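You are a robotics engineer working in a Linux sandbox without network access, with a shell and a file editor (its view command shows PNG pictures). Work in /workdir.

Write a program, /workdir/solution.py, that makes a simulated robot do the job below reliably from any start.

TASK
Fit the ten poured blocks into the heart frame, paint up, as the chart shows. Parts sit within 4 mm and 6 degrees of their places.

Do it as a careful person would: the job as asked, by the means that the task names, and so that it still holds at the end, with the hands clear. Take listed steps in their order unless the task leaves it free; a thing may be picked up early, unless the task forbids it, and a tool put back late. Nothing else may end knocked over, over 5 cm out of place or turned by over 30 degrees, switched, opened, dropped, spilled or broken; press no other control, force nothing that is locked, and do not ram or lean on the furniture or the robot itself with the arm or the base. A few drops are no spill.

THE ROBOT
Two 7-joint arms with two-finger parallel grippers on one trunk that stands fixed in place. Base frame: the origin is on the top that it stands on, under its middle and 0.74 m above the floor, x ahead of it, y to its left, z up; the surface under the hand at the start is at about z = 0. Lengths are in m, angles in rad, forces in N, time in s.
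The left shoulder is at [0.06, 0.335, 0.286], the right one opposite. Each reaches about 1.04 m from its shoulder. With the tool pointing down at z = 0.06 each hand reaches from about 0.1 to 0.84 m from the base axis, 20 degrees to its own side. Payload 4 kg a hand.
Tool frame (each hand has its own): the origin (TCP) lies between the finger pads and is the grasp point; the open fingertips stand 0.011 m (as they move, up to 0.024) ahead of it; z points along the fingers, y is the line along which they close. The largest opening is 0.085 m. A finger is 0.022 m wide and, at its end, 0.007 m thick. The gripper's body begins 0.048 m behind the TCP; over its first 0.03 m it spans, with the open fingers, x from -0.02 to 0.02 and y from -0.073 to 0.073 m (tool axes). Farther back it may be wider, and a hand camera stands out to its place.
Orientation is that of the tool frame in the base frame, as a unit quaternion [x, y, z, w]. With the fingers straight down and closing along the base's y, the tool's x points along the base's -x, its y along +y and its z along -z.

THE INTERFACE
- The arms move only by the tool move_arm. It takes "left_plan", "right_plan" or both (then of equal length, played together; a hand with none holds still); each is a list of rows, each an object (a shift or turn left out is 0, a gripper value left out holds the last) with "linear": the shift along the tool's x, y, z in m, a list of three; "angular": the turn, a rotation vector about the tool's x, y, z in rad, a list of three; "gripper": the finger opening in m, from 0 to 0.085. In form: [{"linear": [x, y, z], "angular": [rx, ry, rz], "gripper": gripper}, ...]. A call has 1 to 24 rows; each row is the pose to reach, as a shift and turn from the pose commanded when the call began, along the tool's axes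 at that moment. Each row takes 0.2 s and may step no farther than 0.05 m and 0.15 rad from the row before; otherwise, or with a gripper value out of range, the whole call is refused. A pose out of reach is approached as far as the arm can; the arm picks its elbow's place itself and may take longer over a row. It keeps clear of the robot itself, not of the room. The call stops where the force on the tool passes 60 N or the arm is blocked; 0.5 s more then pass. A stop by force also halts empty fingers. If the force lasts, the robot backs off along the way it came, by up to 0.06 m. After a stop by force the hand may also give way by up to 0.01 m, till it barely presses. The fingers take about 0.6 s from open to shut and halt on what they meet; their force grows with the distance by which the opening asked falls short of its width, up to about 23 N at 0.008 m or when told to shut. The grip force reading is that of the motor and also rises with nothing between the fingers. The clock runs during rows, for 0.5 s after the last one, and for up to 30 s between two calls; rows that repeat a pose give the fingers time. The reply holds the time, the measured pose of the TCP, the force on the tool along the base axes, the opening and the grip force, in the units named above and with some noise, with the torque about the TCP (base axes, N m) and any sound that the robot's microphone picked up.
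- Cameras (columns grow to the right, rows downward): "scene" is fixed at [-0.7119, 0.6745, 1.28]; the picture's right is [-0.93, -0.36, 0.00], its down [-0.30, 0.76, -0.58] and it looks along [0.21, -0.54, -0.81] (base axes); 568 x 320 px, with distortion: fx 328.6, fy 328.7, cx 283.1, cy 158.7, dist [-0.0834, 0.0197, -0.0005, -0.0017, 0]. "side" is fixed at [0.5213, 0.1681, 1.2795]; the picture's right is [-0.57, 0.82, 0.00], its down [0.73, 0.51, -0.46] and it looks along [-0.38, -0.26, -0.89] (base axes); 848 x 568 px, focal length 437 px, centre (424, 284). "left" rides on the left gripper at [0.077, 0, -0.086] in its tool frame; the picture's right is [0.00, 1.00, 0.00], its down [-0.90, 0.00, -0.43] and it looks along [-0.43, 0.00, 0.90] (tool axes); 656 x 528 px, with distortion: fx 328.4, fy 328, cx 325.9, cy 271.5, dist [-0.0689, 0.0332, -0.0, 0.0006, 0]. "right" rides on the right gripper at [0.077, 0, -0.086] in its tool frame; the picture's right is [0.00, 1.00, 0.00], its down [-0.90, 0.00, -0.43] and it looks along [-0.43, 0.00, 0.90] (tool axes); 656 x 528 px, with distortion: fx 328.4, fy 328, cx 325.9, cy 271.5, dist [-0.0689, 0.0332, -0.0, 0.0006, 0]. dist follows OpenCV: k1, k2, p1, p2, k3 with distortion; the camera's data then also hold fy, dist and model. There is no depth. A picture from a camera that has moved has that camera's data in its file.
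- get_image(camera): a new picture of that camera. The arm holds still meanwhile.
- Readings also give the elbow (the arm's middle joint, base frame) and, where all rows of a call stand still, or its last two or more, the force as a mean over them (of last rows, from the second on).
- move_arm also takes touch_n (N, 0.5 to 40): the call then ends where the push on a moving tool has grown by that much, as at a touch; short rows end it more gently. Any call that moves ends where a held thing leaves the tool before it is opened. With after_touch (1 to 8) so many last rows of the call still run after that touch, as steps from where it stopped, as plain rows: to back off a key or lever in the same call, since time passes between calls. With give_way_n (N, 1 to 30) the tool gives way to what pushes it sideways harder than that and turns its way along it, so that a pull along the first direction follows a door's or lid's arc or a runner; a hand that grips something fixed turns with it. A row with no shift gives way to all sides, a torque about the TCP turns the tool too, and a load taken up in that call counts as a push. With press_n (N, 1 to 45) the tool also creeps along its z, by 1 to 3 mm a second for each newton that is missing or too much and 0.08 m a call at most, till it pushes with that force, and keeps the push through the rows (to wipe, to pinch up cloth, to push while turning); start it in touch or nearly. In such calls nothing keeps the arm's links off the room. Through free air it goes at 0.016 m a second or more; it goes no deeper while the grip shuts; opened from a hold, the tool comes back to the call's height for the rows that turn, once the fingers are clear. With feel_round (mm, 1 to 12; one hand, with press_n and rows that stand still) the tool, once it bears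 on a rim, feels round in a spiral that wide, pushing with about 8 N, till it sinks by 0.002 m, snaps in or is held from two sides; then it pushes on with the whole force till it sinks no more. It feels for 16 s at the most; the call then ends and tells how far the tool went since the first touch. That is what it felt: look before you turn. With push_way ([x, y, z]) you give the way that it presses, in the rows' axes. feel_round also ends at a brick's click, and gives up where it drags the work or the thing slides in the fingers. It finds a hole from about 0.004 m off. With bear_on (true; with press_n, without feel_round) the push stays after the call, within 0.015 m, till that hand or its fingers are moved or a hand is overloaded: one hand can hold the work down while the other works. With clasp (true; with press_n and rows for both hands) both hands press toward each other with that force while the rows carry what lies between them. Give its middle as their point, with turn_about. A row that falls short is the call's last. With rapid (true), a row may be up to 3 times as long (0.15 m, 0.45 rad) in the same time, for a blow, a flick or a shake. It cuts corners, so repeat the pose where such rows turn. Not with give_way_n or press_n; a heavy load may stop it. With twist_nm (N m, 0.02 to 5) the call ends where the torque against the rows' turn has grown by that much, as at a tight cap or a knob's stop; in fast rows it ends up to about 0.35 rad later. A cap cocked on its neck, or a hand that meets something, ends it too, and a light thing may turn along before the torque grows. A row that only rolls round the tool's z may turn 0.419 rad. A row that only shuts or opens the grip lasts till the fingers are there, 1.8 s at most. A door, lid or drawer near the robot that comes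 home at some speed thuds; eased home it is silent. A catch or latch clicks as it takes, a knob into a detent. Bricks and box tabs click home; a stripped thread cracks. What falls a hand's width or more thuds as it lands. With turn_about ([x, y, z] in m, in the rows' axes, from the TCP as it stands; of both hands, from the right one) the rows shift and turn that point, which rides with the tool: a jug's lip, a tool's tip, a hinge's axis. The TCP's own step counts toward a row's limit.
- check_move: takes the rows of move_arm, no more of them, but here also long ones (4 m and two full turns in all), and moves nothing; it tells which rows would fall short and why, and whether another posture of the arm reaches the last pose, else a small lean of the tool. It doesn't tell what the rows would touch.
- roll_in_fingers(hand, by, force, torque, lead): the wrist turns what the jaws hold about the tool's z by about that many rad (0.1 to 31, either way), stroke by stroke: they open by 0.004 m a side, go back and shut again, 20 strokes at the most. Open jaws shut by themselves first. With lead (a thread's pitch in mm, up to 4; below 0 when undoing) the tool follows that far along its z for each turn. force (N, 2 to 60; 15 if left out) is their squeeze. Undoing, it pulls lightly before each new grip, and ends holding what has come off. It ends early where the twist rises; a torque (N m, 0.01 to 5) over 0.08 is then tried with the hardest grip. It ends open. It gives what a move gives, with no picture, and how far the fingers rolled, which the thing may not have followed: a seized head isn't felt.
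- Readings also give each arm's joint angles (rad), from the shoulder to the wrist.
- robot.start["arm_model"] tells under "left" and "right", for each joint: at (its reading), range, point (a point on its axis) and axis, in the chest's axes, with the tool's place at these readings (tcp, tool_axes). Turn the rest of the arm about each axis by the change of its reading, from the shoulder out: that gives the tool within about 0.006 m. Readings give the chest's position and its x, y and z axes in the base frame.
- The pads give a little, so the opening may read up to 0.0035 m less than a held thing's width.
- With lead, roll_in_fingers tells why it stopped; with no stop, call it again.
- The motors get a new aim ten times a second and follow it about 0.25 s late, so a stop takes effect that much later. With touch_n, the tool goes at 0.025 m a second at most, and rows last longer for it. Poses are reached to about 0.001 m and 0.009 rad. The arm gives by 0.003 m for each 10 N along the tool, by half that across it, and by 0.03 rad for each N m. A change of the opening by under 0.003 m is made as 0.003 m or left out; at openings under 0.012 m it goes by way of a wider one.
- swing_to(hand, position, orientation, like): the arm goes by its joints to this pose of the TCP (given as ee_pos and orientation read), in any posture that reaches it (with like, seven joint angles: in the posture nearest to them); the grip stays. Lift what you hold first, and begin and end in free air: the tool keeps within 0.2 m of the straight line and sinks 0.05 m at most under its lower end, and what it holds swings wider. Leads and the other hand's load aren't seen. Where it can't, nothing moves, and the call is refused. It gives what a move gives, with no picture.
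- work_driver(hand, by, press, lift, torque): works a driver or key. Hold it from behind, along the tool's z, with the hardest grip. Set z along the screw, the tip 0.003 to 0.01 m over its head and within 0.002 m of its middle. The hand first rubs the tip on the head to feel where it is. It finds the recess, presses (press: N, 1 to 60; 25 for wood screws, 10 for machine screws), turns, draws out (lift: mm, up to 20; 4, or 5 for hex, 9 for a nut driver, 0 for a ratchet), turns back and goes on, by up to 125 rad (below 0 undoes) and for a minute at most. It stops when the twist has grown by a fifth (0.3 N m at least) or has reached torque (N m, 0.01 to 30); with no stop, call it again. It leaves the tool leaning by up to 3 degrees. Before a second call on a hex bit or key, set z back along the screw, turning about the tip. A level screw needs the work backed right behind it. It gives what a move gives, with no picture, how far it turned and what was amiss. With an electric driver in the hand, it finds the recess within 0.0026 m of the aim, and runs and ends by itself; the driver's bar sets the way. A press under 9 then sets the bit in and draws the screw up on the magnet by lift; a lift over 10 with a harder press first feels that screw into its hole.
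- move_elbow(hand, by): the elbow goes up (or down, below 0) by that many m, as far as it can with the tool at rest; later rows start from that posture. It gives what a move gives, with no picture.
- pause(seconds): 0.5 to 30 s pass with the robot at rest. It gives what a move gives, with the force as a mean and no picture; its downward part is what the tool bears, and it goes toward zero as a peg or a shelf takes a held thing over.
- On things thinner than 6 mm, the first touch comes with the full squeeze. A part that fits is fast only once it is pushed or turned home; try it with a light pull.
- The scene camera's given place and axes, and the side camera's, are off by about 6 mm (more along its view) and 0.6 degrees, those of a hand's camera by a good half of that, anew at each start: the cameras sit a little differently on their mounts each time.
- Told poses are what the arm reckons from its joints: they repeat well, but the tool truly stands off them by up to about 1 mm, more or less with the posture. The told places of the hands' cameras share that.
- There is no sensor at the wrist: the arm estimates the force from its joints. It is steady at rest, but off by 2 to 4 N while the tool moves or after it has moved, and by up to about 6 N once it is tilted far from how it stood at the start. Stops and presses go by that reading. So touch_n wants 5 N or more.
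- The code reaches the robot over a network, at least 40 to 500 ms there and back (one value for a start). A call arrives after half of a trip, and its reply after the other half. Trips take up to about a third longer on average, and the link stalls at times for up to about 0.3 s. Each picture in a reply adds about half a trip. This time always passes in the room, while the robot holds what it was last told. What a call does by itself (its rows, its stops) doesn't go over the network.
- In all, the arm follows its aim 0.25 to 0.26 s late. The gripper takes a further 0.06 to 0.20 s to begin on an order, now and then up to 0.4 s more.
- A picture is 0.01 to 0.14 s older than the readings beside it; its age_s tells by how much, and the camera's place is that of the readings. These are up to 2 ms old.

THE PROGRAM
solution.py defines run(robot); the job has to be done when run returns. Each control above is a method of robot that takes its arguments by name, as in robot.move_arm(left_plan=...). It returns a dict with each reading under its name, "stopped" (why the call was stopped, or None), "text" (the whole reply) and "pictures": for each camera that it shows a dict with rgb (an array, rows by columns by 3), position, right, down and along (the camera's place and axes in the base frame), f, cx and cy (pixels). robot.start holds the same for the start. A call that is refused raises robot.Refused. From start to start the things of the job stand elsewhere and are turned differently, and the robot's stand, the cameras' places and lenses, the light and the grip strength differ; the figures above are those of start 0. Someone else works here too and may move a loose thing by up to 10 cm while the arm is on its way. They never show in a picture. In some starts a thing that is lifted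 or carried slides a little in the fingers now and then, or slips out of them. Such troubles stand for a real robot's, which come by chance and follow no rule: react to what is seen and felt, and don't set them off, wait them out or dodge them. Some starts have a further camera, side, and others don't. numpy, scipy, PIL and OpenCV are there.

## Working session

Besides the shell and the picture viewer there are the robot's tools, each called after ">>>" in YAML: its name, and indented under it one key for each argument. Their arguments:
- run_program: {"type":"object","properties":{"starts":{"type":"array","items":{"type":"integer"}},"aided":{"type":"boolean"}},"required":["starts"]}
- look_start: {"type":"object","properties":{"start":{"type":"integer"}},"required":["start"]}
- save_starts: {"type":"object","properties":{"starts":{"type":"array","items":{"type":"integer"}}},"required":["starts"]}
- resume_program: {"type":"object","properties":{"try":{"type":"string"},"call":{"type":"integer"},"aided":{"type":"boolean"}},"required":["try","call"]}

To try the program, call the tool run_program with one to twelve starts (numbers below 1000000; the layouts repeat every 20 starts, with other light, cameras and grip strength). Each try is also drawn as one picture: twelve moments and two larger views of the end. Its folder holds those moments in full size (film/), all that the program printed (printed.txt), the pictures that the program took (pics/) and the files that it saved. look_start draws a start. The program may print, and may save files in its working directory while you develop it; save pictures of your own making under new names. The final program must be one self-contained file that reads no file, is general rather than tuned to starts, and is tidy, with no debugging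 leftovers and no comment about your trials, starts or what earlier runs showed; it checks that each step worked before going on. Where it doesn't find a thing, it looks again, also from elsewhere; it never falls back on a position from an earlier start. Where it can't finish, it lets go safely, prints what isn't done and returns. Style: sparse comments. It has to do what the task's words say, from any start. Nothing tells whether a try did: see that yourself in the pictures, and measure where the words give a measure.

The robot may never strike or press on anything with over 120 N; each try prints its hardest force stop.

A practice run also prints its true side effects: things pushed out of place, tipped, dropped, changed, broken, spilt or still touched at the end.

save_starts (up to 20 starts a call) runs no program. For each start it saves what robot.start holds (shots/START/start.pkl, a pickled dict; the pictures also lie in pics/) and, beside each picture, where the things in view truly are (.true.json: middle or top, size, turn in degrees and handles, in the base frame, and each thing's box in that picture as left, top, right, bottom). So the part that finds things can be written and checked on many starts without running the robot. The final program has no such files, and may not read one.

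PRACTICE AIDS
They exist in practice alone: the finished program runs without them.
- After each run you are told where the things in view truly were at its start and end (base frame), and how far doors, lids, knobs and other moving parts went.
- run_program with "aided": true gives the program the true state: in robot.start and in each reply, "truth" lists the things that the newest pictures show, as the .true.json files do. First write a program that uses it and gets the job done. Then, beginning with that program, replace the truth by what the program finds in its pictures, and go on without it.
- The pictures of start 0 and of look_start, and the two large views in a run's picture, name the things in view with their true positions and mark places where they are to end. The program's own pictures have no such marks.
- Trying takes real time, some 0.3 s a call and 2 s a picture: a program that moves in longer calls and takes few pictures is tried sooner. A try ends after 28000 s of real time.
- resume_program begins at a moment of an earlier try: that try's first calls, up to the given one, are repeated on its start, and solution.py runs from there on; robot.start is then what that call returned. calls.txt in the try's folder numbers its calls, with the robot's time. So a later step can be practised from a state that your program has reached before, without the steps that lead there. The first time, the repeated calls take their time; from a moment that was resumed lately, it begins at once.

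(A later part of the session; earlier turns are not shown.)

View /workdir/v/side_a.png

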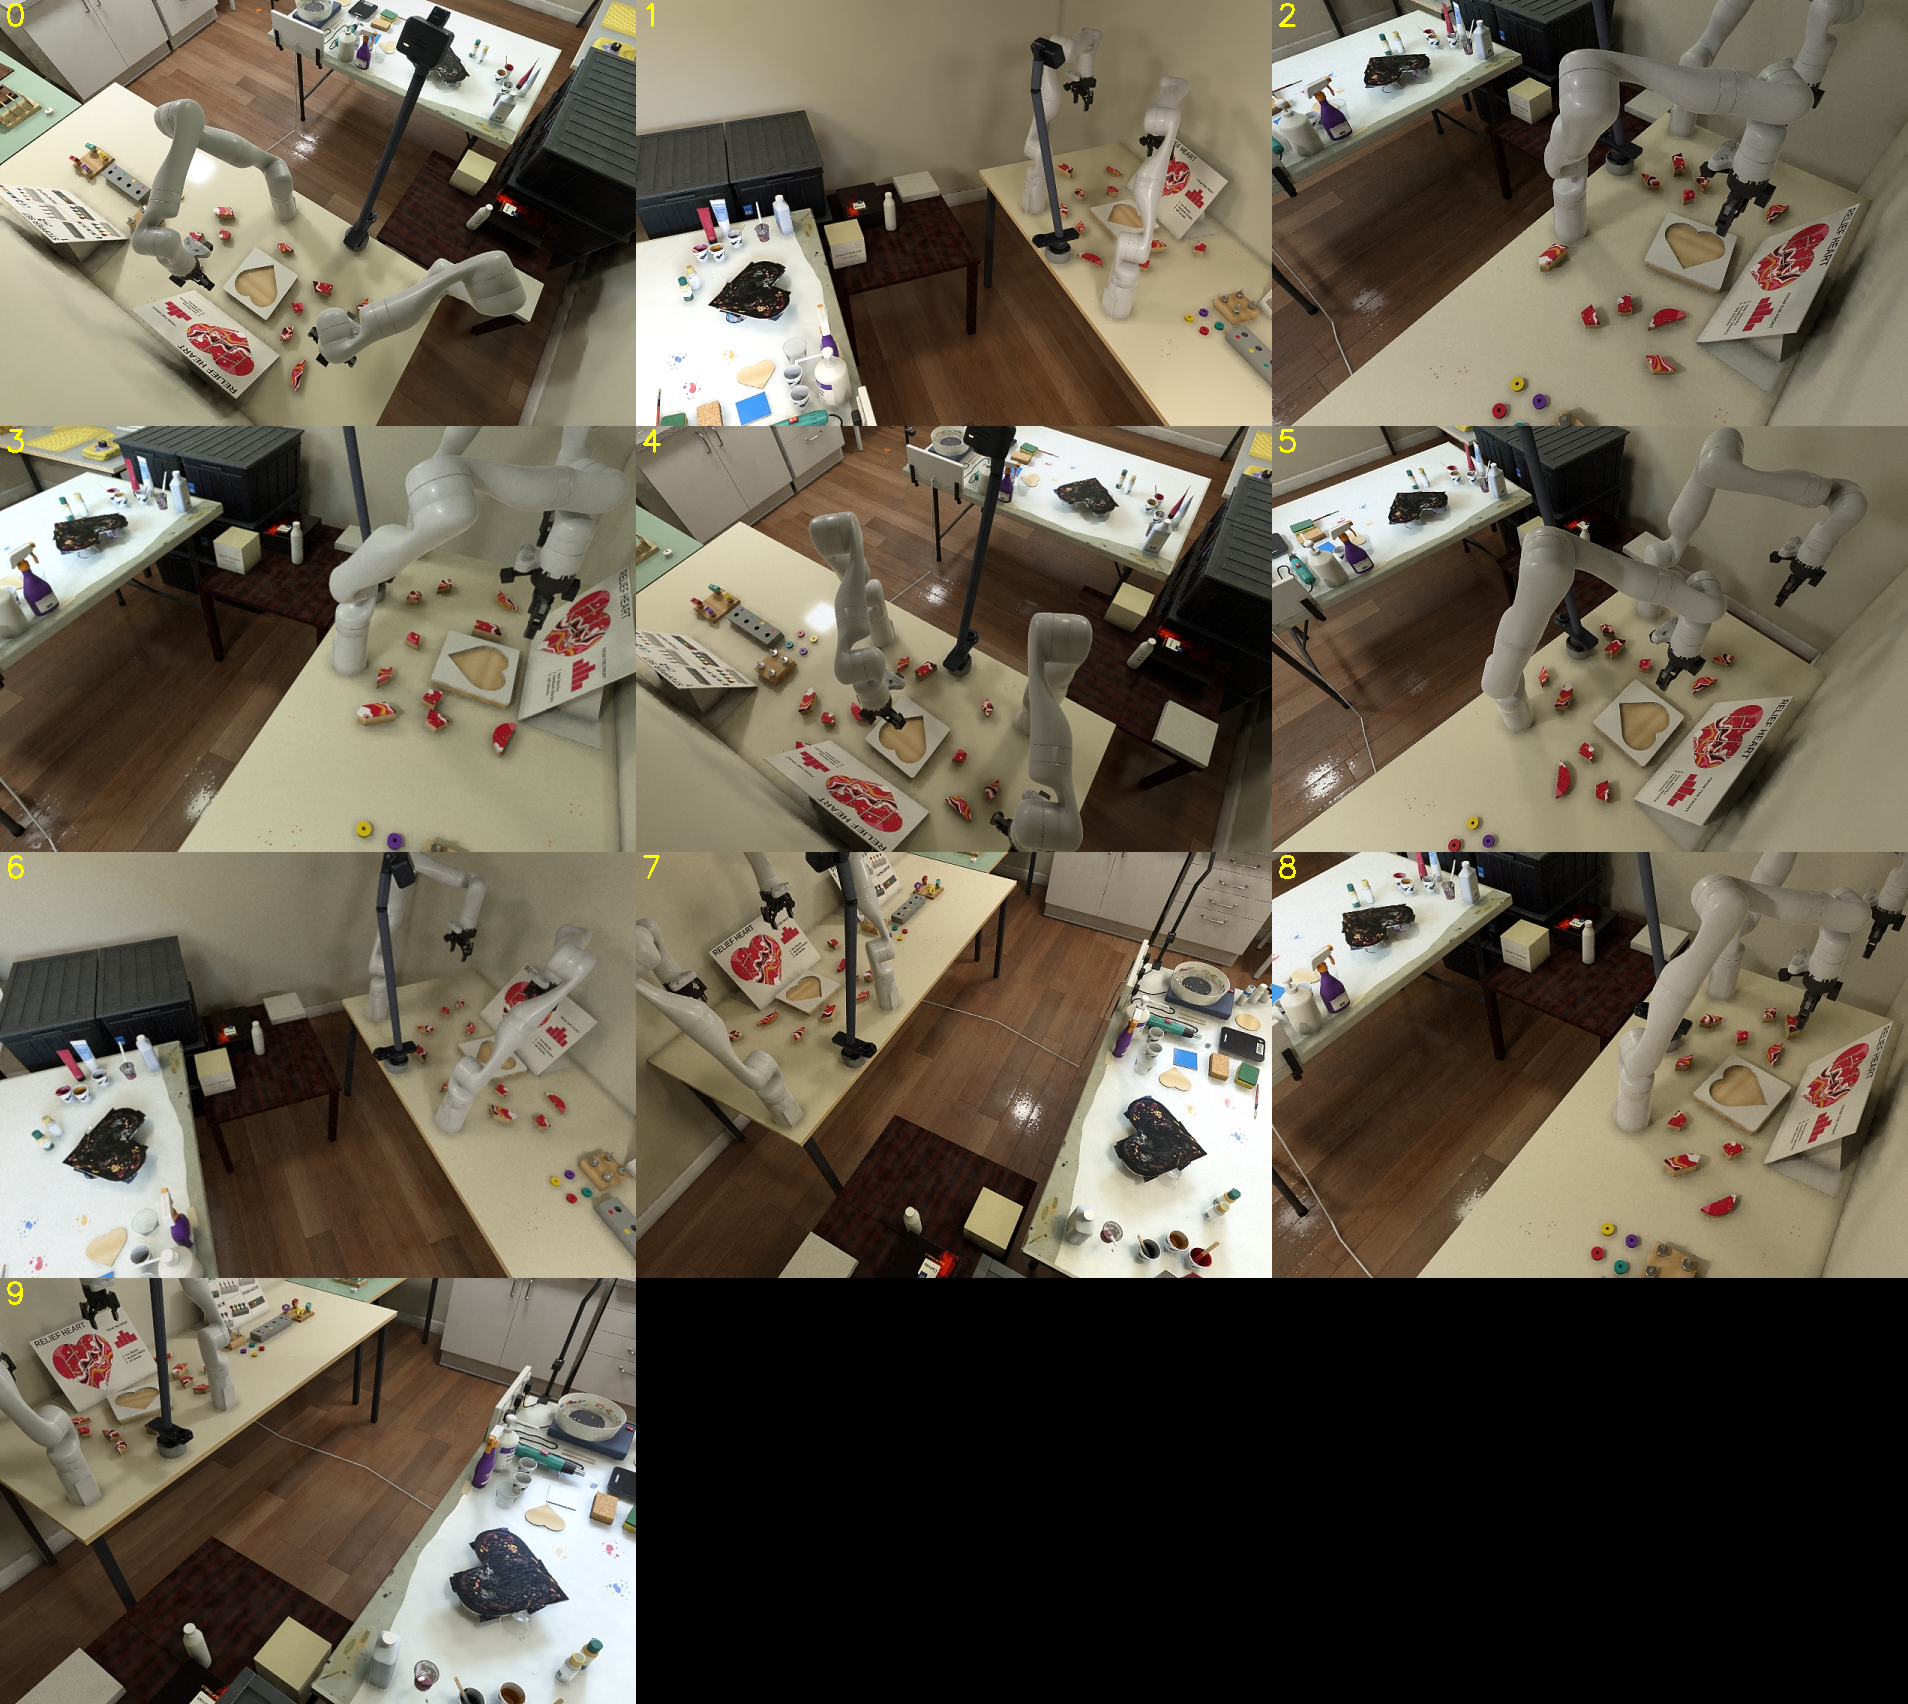

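View /workdir/v/hand_a.png

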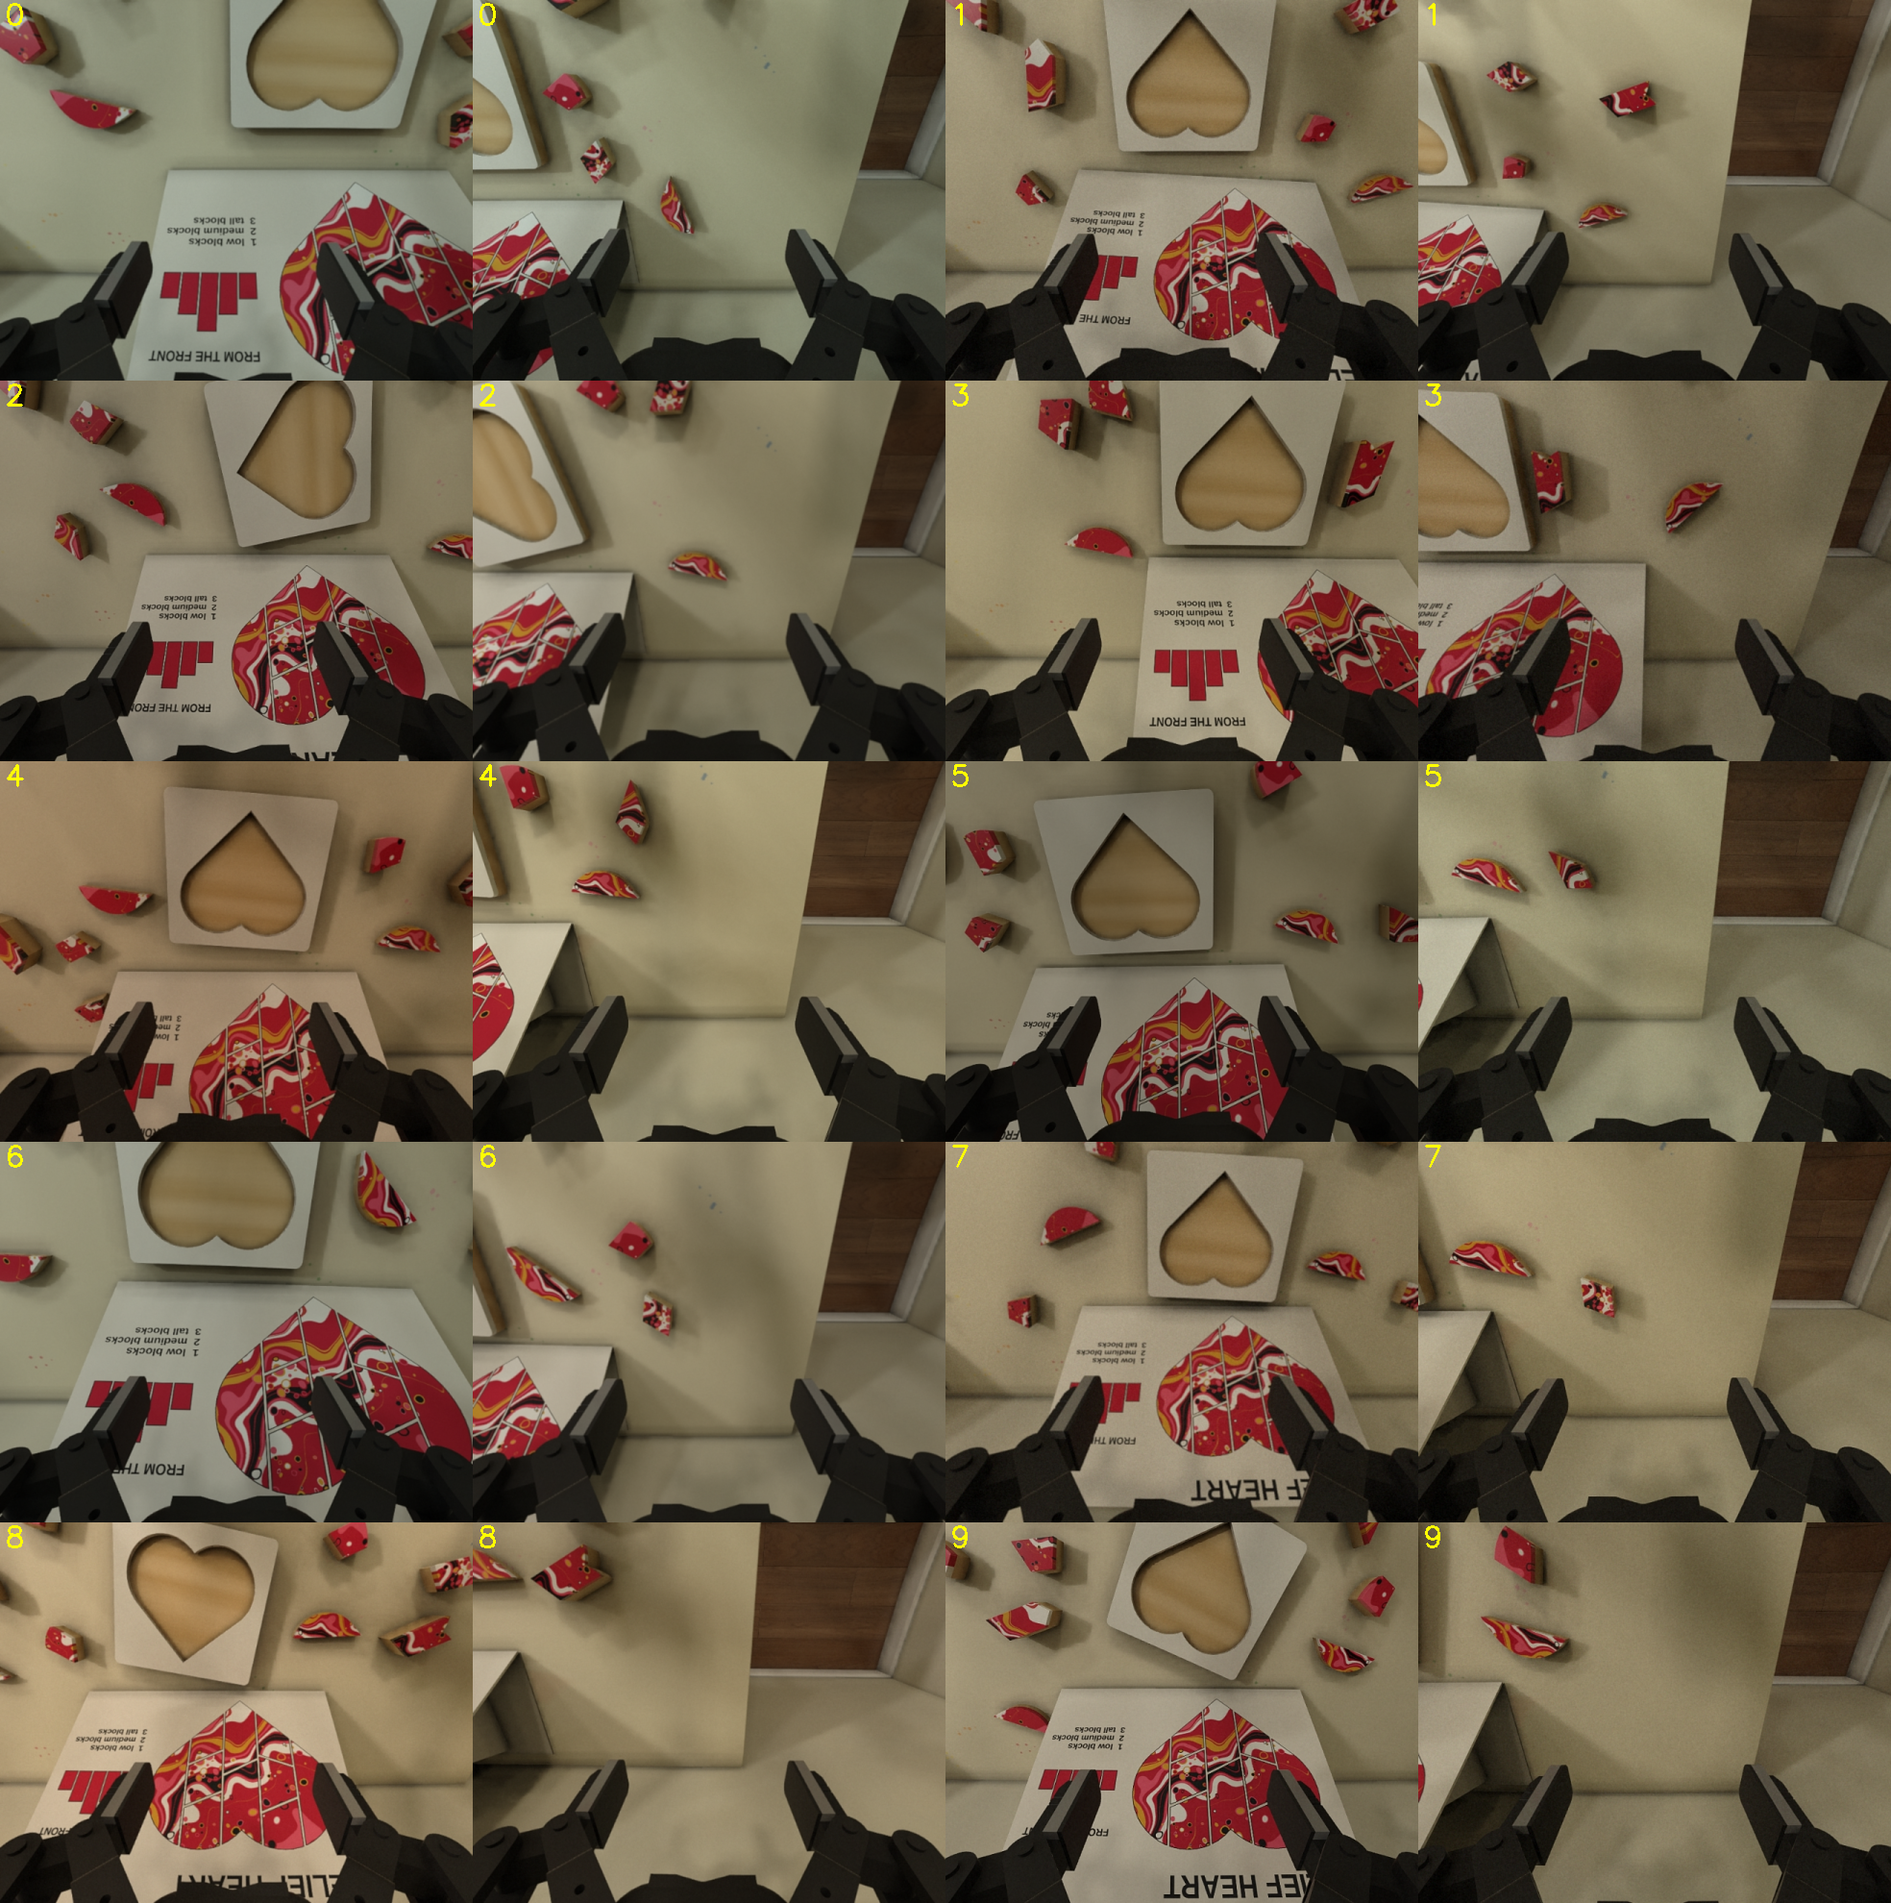

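View /workdir/v/side_b.png

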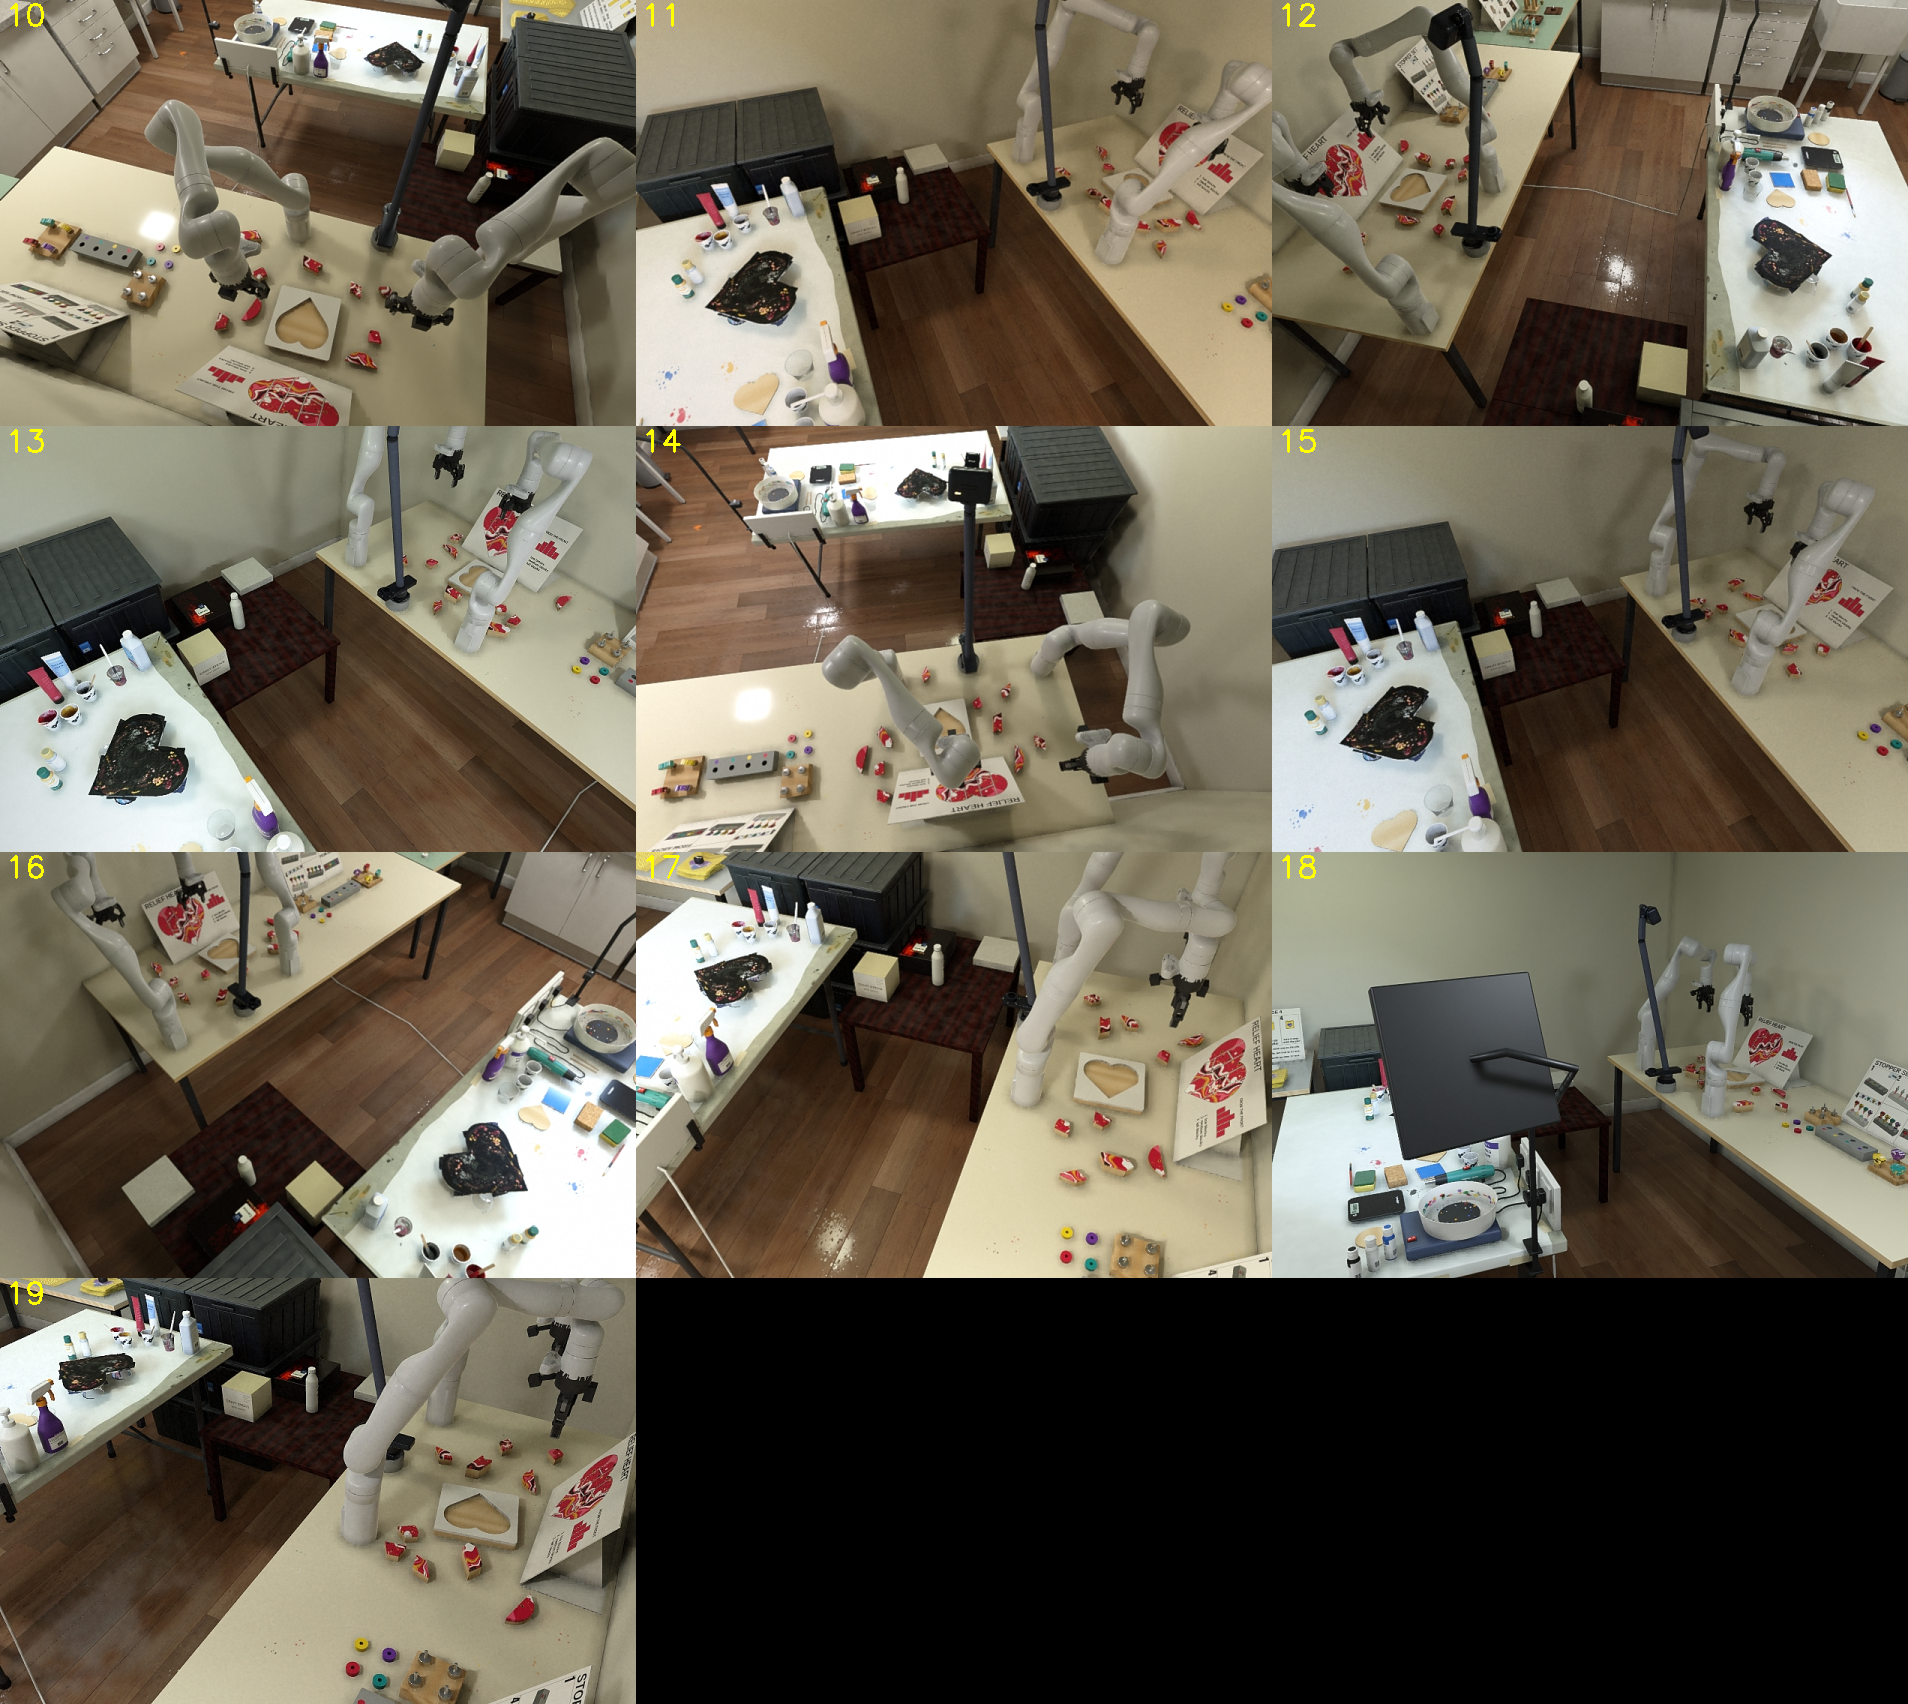

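>>> look_start:
  start: 14

```text
t: 0.0
left_ee_pos: [0.4828, 0.2492, 0.3337]
left_orientation: [0.0, 1.0, 0.0, 0.0]
left_ft_force: [0.0, 0.0, 0.0]
left_ft_torque: [0.0, 0.0, 0.0]
left_grip_width: 0.0852
left_finger_force: 0.1
left_joint angles: [-0.396, 0.414, -0.89, 1.408, 0.319, 1.468, 2.656]
left_elbow: [0.2091, 0.4011, 0.6728]
right_ee_pos: [0.4436, -0.1193, 0.3272]
right_orientation: [0.0, 1.0, 0.0, -0.001]
right_ft_force: [0.0, 0.0, 0.0]
right_ft_torque: [0.0, 0.0, 0.0]
right_grip_width: 0.0852
right_finger_force: 0.0
right_joint angles: [0.052, 0.382, -0.667, 1.405, 0.234, 1.436, 2.426]
right_elbow: [0.2129, -0.3291, 0.678]
chest position: [-0.0, 0.0001, 0.2857]
chest axes: [[1.0, -0.0002, 0.0], [0.0002, 1.0, 0.0], [0.0, 0.0, 1.0]]
pictures: runs/002_start14/pics/000_scene.png, runs/002_start14/pics/000_right.png, runs/002_start14/pics/000_left.png, runs/002_start14/pics/000_side.png
```

View /workdir/runs/002_start14/pics/000_right.png

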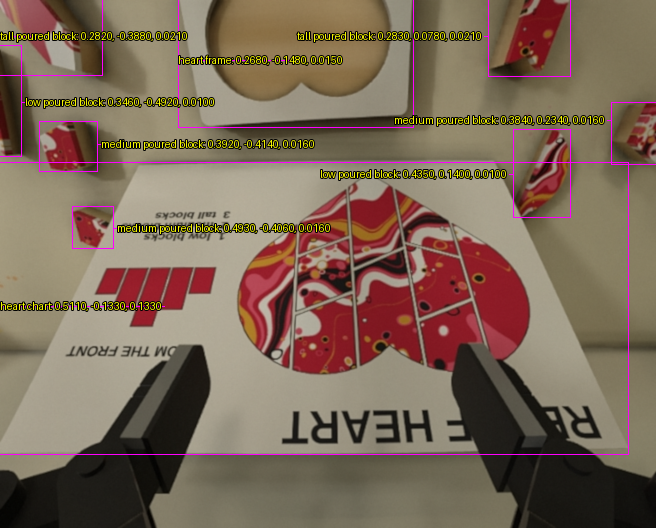

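View /workdir/runs/002_start14/pics/000_side.png

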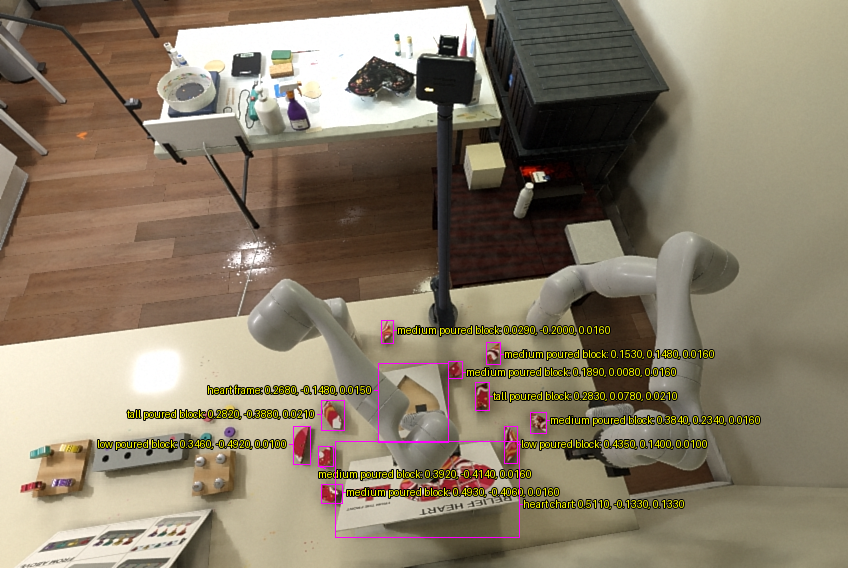

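```bash
cd /workdir; cat > dev/base.py <<'EOF'
import pickle, time
import numpy as np
from scipy.spatial.transform import Rotation as Rot
DOWN = np.diag([-1.0, 1.0, -1.0])
def rz(a): return Rot.from_euler('z', a).as_matrix()
def ry(a): return Rot.from_euler('y', a).as_matrix()
CAM = np.array([0.077, 0, -0.086])
class R:
    def __init__(s, robot):
        s.r = robot; s.st = dict(robot.start); s.n = 0
    def pose(s, h):
        return np.array(s.st[h+'_ee_pos']), Rot.from_quat(s.st[h+'_orientation']).as_matrix()
    def go(s, h, p, M, grip=None, step=0.04, **kw):
        p0, M0 = s.pose(h)
        d = M0.T @ (np.array(p) - p0); w = Rot.from_matrix(M0.T @ M).as_rotvec()
        n = int(max(1, np.ceil(np.linalg.norm(d)/step), np.ceil(np.linalg.norm(w)/0.14)))
        rows = [dict(linear=list(map(float, d*k/n)), angular=list(map(float, w*k/n))) for k in range(1, n+1)]
        if grip is not None:
            for r in rows: r['gripper'] = grip
        t0=time.time()
        out = s.r.move_arm(**{h+'_plan': rows[:24]}, **kw)
        s.st.update(out)
        p1, M1 = s.pose(h)
        print('go', h, np.round(p,4), 'n', n, 'err', np.round((p1-p)*1000,2), np.round(Rot.from_matrix(M1@M.T).as_rotvec()*1000,1), 't', out['t'], 'F', out[h+'_ft_force'], 'w', out[h+'_grip_width'], 'q', out[h+'_joint angles'], out['stopped'], list(out.get('pictures',{})), round(time.time()-t0,1))
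        if n > 24 and not out['stopped']: return s.go(h, p, M, grip, step, **kw)
        return out
    def snap(s, h, tag):
        t0=time.time()
        out = s.r.get_image(camera=h)
        s.st.update(out)
        pickle.dump(out, open(f'shot_{s.n:03d}_{tag}.pkl', 'wb')); s.n += 1
        print('snap', tag, round(time.time()-t0,1))
        return out
    def view(s, h, at, dist, yaw, tilt):
        # tilt 0: tool down; tilt 0.445: camera looks straight down
        M = rz(yaw) @ ry(tilt) @ DOWN
        along = M @ np.array([-0.431, 0, 0.902]); down = M @ np.array([-0.902, 0, -0.431])
        ray = along - 0.25*down; ray /= np.linalg.norm(ray)
        c = np.array(at) - ray*dist
        return s.go(h, c - M @ CAM, M)
EOF
cat dev/base.py > solution.py; cat >> solution.py <<'EOF'
def run(robot):
    r = R(robot)
    print([k for k in robot.start]); print([a for a in dir(robot) if not a.startswith('_')])
    print(robot.start.get('truth'))
    out = r.go('left', [0.35, 0.40, 0.35], DOWN)
    print(out['text']); print([k for k in out])
    r.go('right', [0.35, -0.21, 0.33], DOWN)
    out = r.snap('right', 'chart')
    print(out['text']); print([k for k in out]); print(out.get('truth'))
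    r.view('right', [0.62, -0.14, 0.12], 0.26, 0, -0.5); r.snap('right', 'chart')
    r.view('right', [0.62, -0.14, 0.10], 0.22, 0, -0.5); r.snap('right', 'chart')
    r.view('right', [0.62, -0.26, 0.12], 0.28, 0, -0.5); r.snap('right', 'chart')
    for yaw in (0, -1.57, 0, 1.57, 3.1):
        r.view('right', [0.368, -0.21, 0.029], 0.23, yaw, 0.2); r.snap('right', 'frame')
EOF
```

```text
(no output)
```

>>> run_program:
  starts: [0]
  aided: true

```text
start 0: the program ran to its end; ended at 28 s after 19 calls; force stops 0; side effects: none; picture: runs/003_start0/film.png
truly, at the start (base frame, m): heart frame middle [0.368, -0.21, 0.015], turned -89.0 degrees; low poured block middle [0.455, -0.499, 0.01], turned 166.0 degrees; medium poured block middle [0.221, 0.171, 0.016], turned -110.0 degrees; medium poured block middle [0.374, -0.555, 0.016], turned -150.0 degrees; medium poured block middle [0.367, -0.036, 0.016], turned 33.0 degrees; tall poured block middle [0.22, -0.533, 0.021], turned 31.0 degrees; tall poured block middle [0.253, 0.0, 0.021], turned 22.0 degrees; medium poured block middle [0.198, -0.219, 0.016], turned -139.0 degrees; medium poured block middle [0.46, -0.012, 0.016], turned 109.0 degrees; medium poured block middle [0.3, -0.466, 0.016], turned 18.0 degrees; low poured block middle [0.546, 0.095, 0.01], turned -70.0 degrees; heart chart middle [0.631, -0.199, 0.133], turned -90.0 degrees
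truly, at the end (base frame, m): heart frame middle [0.368, -0.21, 0.015], turned -89.0 degrees; low poured block middle [0.455, -0.499, 0.01], turned 166.0 degrees; medium poured block middle [0.221, 0.171, 0.016], turned -110.0 degrees; medium poured block middle [0.374, -0.555, 0.016], turned -150.0 degrees; medium poured block middle [0.367, -0.036, 0.016], turned 33.0 degrees; tall poured block middle [0.22, -0.533, 0.021], turned 31.0 degrees; tall poured block middle [0.253, 0.0, 0.021], turned 22.0 degrees; medium poured block middle [0.198, -0.219, 0.016], turned -139.0 degrees; medium poured block middle [0.46, -0.012, 0.016], turned 109.0 degrees; medium poured block middle [0.3, -0.466, 0.016], turned 18.0 degrees; low poured block middle [0.546, 0.095, 0.01], turned -70.0 degrees; heart chart middle [0.631, -0.199, 0.133], turned -90.0 degrees
: 0, 'foot_top_z': [0.0, 0.042]}, {'name': 'tall poured block', 'centre': [0.253, 0.0, 0.021], 'size': [0.035, 0.081, 0.042], 'yaw': 22.0, 'tilt': 0, 'foot_top_z': [0.0, 0.042]}, {'name': 'medium poured block', 'centre': [0.198, -0.219, 0.016], 'size': [0.035, 0.066, 0.031], 'yaw': -139.0, 'tilt': 0, 'foot_top_z': [0.0, 0.031]}, {'name': 'medium poured block', 'centre': [0.46, -0.012, 0.016], 'size': [0.035, 0.058, 0.031], 'yaw': 109.0, 'tilt': 0, 'foot_top_z': [0.0, 0.031]}, {'name': 'medium poured block', 'centre': [0.3, -0.466, 0.016], 'size': [0.035, 0.051, 0.031], 'yaw': 18.0, 'tilt': 0, 'foot_top_z': [0.0, 0.031]}, {'name': 'low poured block', 'centre': [0.546, 0.095, 0.01], 'size': [0.035, 0.106, 0.02], 'yaw': -70.0, 'tilt': 0, 'foot_top_z': [0.0, 0.02]}, {'name': 'heart chart', 'centre': [0.631, -0.199, 0.133], 'size': [0.42, 0.193, 0.265], 'yaw': -90.0, 'tilt': 0, 'foot_top_z': [0.0, 0.265]}]
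go right [ 0.5612 -0.14    0.2802] n 6 err [0.05 0.3  0.03] [ 2.4 15.4 -1.4] t 7.8 F [0.4, -1.0, -0.2] w 0.0851 q [-0.148, 0.429, -0.901, 1.703, 0.82, 0.901, 2.056] None [] 1.3
snap chart 0.9
go right [ 0.5869 -0.14    0.2296] n 2 err [ 0.05 -0.3  -0.4 ] [ 5.3 -9.4  3.4] t 9.6 F [-0.5, -1.1, -0.1] w 0.0851 q [-0.082, 0.517, -0.798, 1.752, 0.97, 0.778, 1.936] None [] 1.2
snap chart 1.0
go right [ 0.5483 -0.26    0.2955] n 4 err [-0.26  0.2   0.84] [-0.5 -5.5  1.9] t 11.6 F [1.3, -1.0, 0.9] w 0.0851 q [-0.634, 0.291, -1.045, 1.843, 0.627, 0.742, 2.431] None [] 1.1
snap chart 1.3
go right [ 0.4262 -0.21    0.1594] n 6 err [-0.4   0.4   0.08] [-2.4  6.3 -3.8] t 14.1 F [-0.3, -1.2, 0.0] w 0.0851 q [-0.318, 0.698, -0.949, 1.723, 0.476, 1.208, 2.358] None [] 1.5
snap frame 0.9
go right [ 0.368  -0.2682  0.1594] n 12 err [ 0.75 -1.1   0.18] [-3.1 -1.  -5.2] t 17.7 F [0.2, -1.2, 3.2] w 0.0851 q [-0.578, 0.314, -0.705, 2.152, 0.007, 0.728, 1.461] None [] 2.0
snap frame 1.3
go right [ 0.4262 -0.21    0.1594] n 12 err [-0.8   0.4   0.08] [ 4.8 -1.7  7.6] t 21.3 F [-0.2, -0.3, 0.3] w 0.0851 q [-0.328, 0.696, -0.962, 1.731, 0.483, 1.199, 2.363] None [] 2.5
snap frame 1.0
go right [ 0.368  -0.1518  0.1594] n 12 err [0.85 1.1  0.08] [ 0.2 -2.1 -6.1] t 24.9 F [0.3, -1.6, 0.0] w 0.0851 q [-0.161, 0.967, -1.508, 1.897, 0.99, 1.536, 3.058] None [] 2.4
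snap frame 1.3
go right [ 0.3098 -0.2076  0.1594] n 11 err [41.55 40.38 -1.12] [-3.200e+00 -8.000e-01 -1.114e+03] t 26.9 F [-0.4, -2.0, -0.1] w 0.0851 q [-0.073, 1.382, -1.99, 2.039, 1.183, 2.047, 3.063] None [] 1.5
snap frame 1.0
```

```bash
cd /workdir; ls runs/003_start0 runs/003_start0/pics; cut -c1-600 runs/003_start0/printed.txt | head -70; cat runs/003_start0/calls.txt | cut -c1-200
```

```text
runs/003_start0:
calls.txt
film
film.png
pics
printed.txt
shot_000_chart.pkl
shot_001_chart.pkl
shot_002_chart.pkl
shot_003_chart.pkl
shot_004_frame.pkl
shot_005_frame.pkl
shot_006_frame.pkl
shot_007_frame.pkl
shot_008_frame.pkl
solution.py

runs/003_start0/pics:
000_left.json
000_left.png
000_right.json
000_right.png
000_scene.json
000_scene.png
000_side.json
000_side.png
004_right.json
004_right.png
006_right.json
006_right.png
008_right.json
008_right.png
011_right.json
011_right.png
013_right.json
013_right.png
016_right.json
016_right.png
018_right.json
018_right.png
021_right.json
021_right.png
023_right.json
023_right.png
['stopped', 'text', 't', 'left_ee_pos', 'left_orientation', 'left_ft_force', 'left_ft_torque', 'left_grip_width', 'left_finger_force', 'left_joint angles', 'left_elbow', 'right_ee_pos', 'right_orientation', 'right_ft_force', 'right_ft_torque', 'right_grip_width', 'right_finger_force', 'right_joint angles', 'right_elbow', 'chest position', 'chest axes', 'truth', 'pictures', 'arm_model']
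['Refused', 'start']
[{'name': 'heart frame', 'centre': [0.368, -0.21, 0.015], 'size': [0.216, 0.204, 0.029], 'yaw': -89.0, 'tilt': 0, 'foot_top_z': [0.0, 0.029]}, {'name': 'low poured block', 'centre': [0.455, -0.499, 0.01], 'size': [0.035, 0.106, 0.02], 'yaw': 166.0, 'tilt': 0, 'foot_top_z': [0.0, 0.02]}, {'name': 'medium poured block', 'centre': [0.221, 0.171, 0.016], 'size': [0.035, 0.068, 0.031], 'yaw': -110.0, 'tilt': 0, 'foot_top_z': [0.0, 0.031]}, {'name': 'medium poured block', 'centre': [0.374, -0.555, 0.016], 'size': [0.035, 0.057, 0.031], 'yaw': -150.0, 'tilt': 0, 'foot_top_z': [0.0, 0.031]}, {'name': 
go left [0.35 0.4  0.35] n 7 err [-0.8  0.3  0.2] [-2. -2.  0.] t 3.5 F [-0.5, 0.0, 0.9] w 0.0851 q [-1.632, 0.307, -1.733, 1.726, 0.304, 1.47, 3.002] None [] 2.6
t: 3.5
left_ee_pos: [0.3492, 0.4003, 0.3502]
left_orientation: [0.0, 1.0, -0.001, 0.001]
left_ft_force: [-0.5, 0.0, 0.9]
left_ft_torque: [0.16, -0.22, 0.1]
left_grip_width: 0.0851
left_finger_force: 0.1
left_joint angles: [-1.632, 0.307, -1.733, 1.726, 0.304, 1.47, 3.002]
left_elbow: [0.04, 0.45, 0.689]
right_ee_pos: [0.4987, -0.3113, 0.2518]
right_orientation: [0.0, 1.0, 0.0, 0.0]
right_ft_force: [-0.1, -0.7, -0.1]
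right_ft_torque: [0.09, -0.03, 0.02]
right_grip_width: 0.0851
right_finger_force: 0.0
right_joint angles: [-0.595, 0.55, -1.009, 1.574, 0.48, 1.285, 2.656]
right_elbow: [0.2342, -0.4579, 0.6471]
left joints allow a turn about the tool's z of: [0.873, -6.283]
chest position: [0.0002, -0.0003, 0.286]
chest axes: [[1.0, 0.0001, 0.0], [-0.0001, 1.0, 0.0], [0.0, 0.0, 1.0]]
['stopped', 'text', 't', 'left_ee_pos', 'left_orientation', 'left_ft_force', 'left_ft_torque', 'left_grip_width', 'left_finger_force', 'left_joint angles', 'left_elbow', 'right_ee_pos', 'right_orientation', 'right_ft_force', 'right_ft_torque', 'right_grip_width', 'right_finger_force', 'right_joint angles', 'right_elbow', "left joints allow a turn about the tool's z of", 'chest position', 'chest axes', 'truth', 'pictures']
go right [ 0.35 -0.21  0.33] n 5 err [-0.4  0.7 -0.1] [-4. -4.  0.] t 5.3 F [0.7, -1.4, -0.1] w 0.0851 q [-0.754, 0.113, -1.248, 1.747, 0.115, 1.358, 2.625] None [] 1.0
snap chart 1.4
taken
['stopped', 'text', 'taken', 'truth', 'pictures']
[{'name': 'heart frame', 'centre': [0.368, -0.21, 0.015], 'size': [0.216, 0.204, 0.029], 'yaw': -89.0, 'tilt': 0, 'foot_top_z': [0.0, 0.029]}, {'name': 'low poured block', 'centre': [0.455, -0.499, 0.01], 'size': [0.035, 0.106, 0.02], 'yaw': 166.0, 'tilt': 0, 'foot_top_z': [0.0, 0.02]}, {'name': 'medium poured block', 'centre': [0.221, 0.171, 0.016], 'size': [0.035, 0.068, 0.031], 'yaw': -110.0, 'tilt': 0, 'foot_top_z': [0.0, 0.031]}, {'name': 'medium poured block', 'centre': [0.374, -0.555, 0.016], 'size': [0.035, 0.057, 0.031], 'yaw': -150.0, 'tilt': 0, 'foot_top_z': [0.0, 0.031]}, {'name': 
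go right [ 0.5612 -0.14    0.2802] n 6 err [0.05 0.3  0.03] [ 2.4 15.4 -1.4] t 7.8 F [0.4, -1.0, -0.2] w 0.0851 q [-0.148, 0.429, -0.901, 1.703, 0.82, 0.901, 2.056] None [] 1.3
snap chart 0.9
go right [ 0.5869 -0.14    0.2296] n 2 err [ 0.05 -0.3  -0.4 ] [ 5.3 -9.4  3.4] t 9.6 F [-0.5, -1.1, -0.1] w 0.0851 q [-0.082, 0.517, -0.798, 1.752, 0.97, 0.778, 1.936] None [] 1.2
snap chart 1.0
go right [ 0.5483 -0.26    0.2955] n 4 err [-0.26  0.2   0.84] [-0.5 -5.5  1.9] t 11.6 F [1.3, -1.0, 0.9] w 0.0851 q [-0.634, 0.291, -1.045, 1.843, 0.627, 0.742, 2.431] None [] 1.1
snap chart 1.3
go right [ 0.4262 -0.21    0.1594] n 6 err [-0.4   0.4   0.08] [-2.4  6.3 -3.8] t 14.1 F [-0.3, -1.2, 0.0] w 0.0851 q [-0.318, 0.698, -0.949, 1.723, 0.476, 1.208, 2.358] None [] 1.5
snap frame 0.9
go right [ 0.368  -0.2682  0.1594] n 12 err [ 0.75 -1.1   0.18] [-3.1 -1.  -5.2] t 17.7 F [0.2, -1.2, 3.2] w 0.0851 q [-0.578, 0.314, -0.705, 2.152, 0.007, 0.728, 1.461] None [] 2.0
snap frame 1.3
go right [ 0.4262 -0.21    0.1594] n 12 err [-0.8   0.4   0.08] [ 4.8 -1.7  7.6] t 21.3 F [-0.2, -0.3, 0.3] w 0.0851 q [-0.328, 0.696, -0.962, 1.731, 0.483, 1.199, 2.363] None [] 2.5
snap frame 1.0
go right [ 0.368  -0.1518  0.1594] n 12 err [0.85 1.1  0.08] [ 0.2 -2.1 -6.1] t 24.9 F [0.3, -1.6, 0.0] w 0.0851 q [-0.161, 0.967, -1.508, 1.897, 0.99, 1.536, 3.058] None [] 2.4
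snap frame 1.3
go right [ 0.3098 -0.2076  0.1594] n 11 err [41.55 40.38 -1.12] [-3.200e+00 -8.000e-01 -1.114e+03] t 26.9 F [-0.4, -2.0, -0.1] w 0.0851 q [-0.073, 1.382, -1.99, 2.039, 1.183, 2.047, 3.063] None [] 1.5
snap frame 1.0
1 3.5 s move_arm
2 5.3 s move_arm
3 5.6 s get_image
4 7.8 s move_arm
5 8.1 s get_image
6 9.6 s move_arm
7 9.9 s get_image
8 11.6 s move_arm
9 11.9 s get_image
10 14.1 s move_arm
11 14.3 s get_image
12 17.7 s move_arm
13 18.0 s get_image
14 21.3 s move_arm
15 21.6 s get_image
16 24.9 s move_arm
17 25.2 s get_image
18 26.9 s move_arm
19 27.3 s get_image
```

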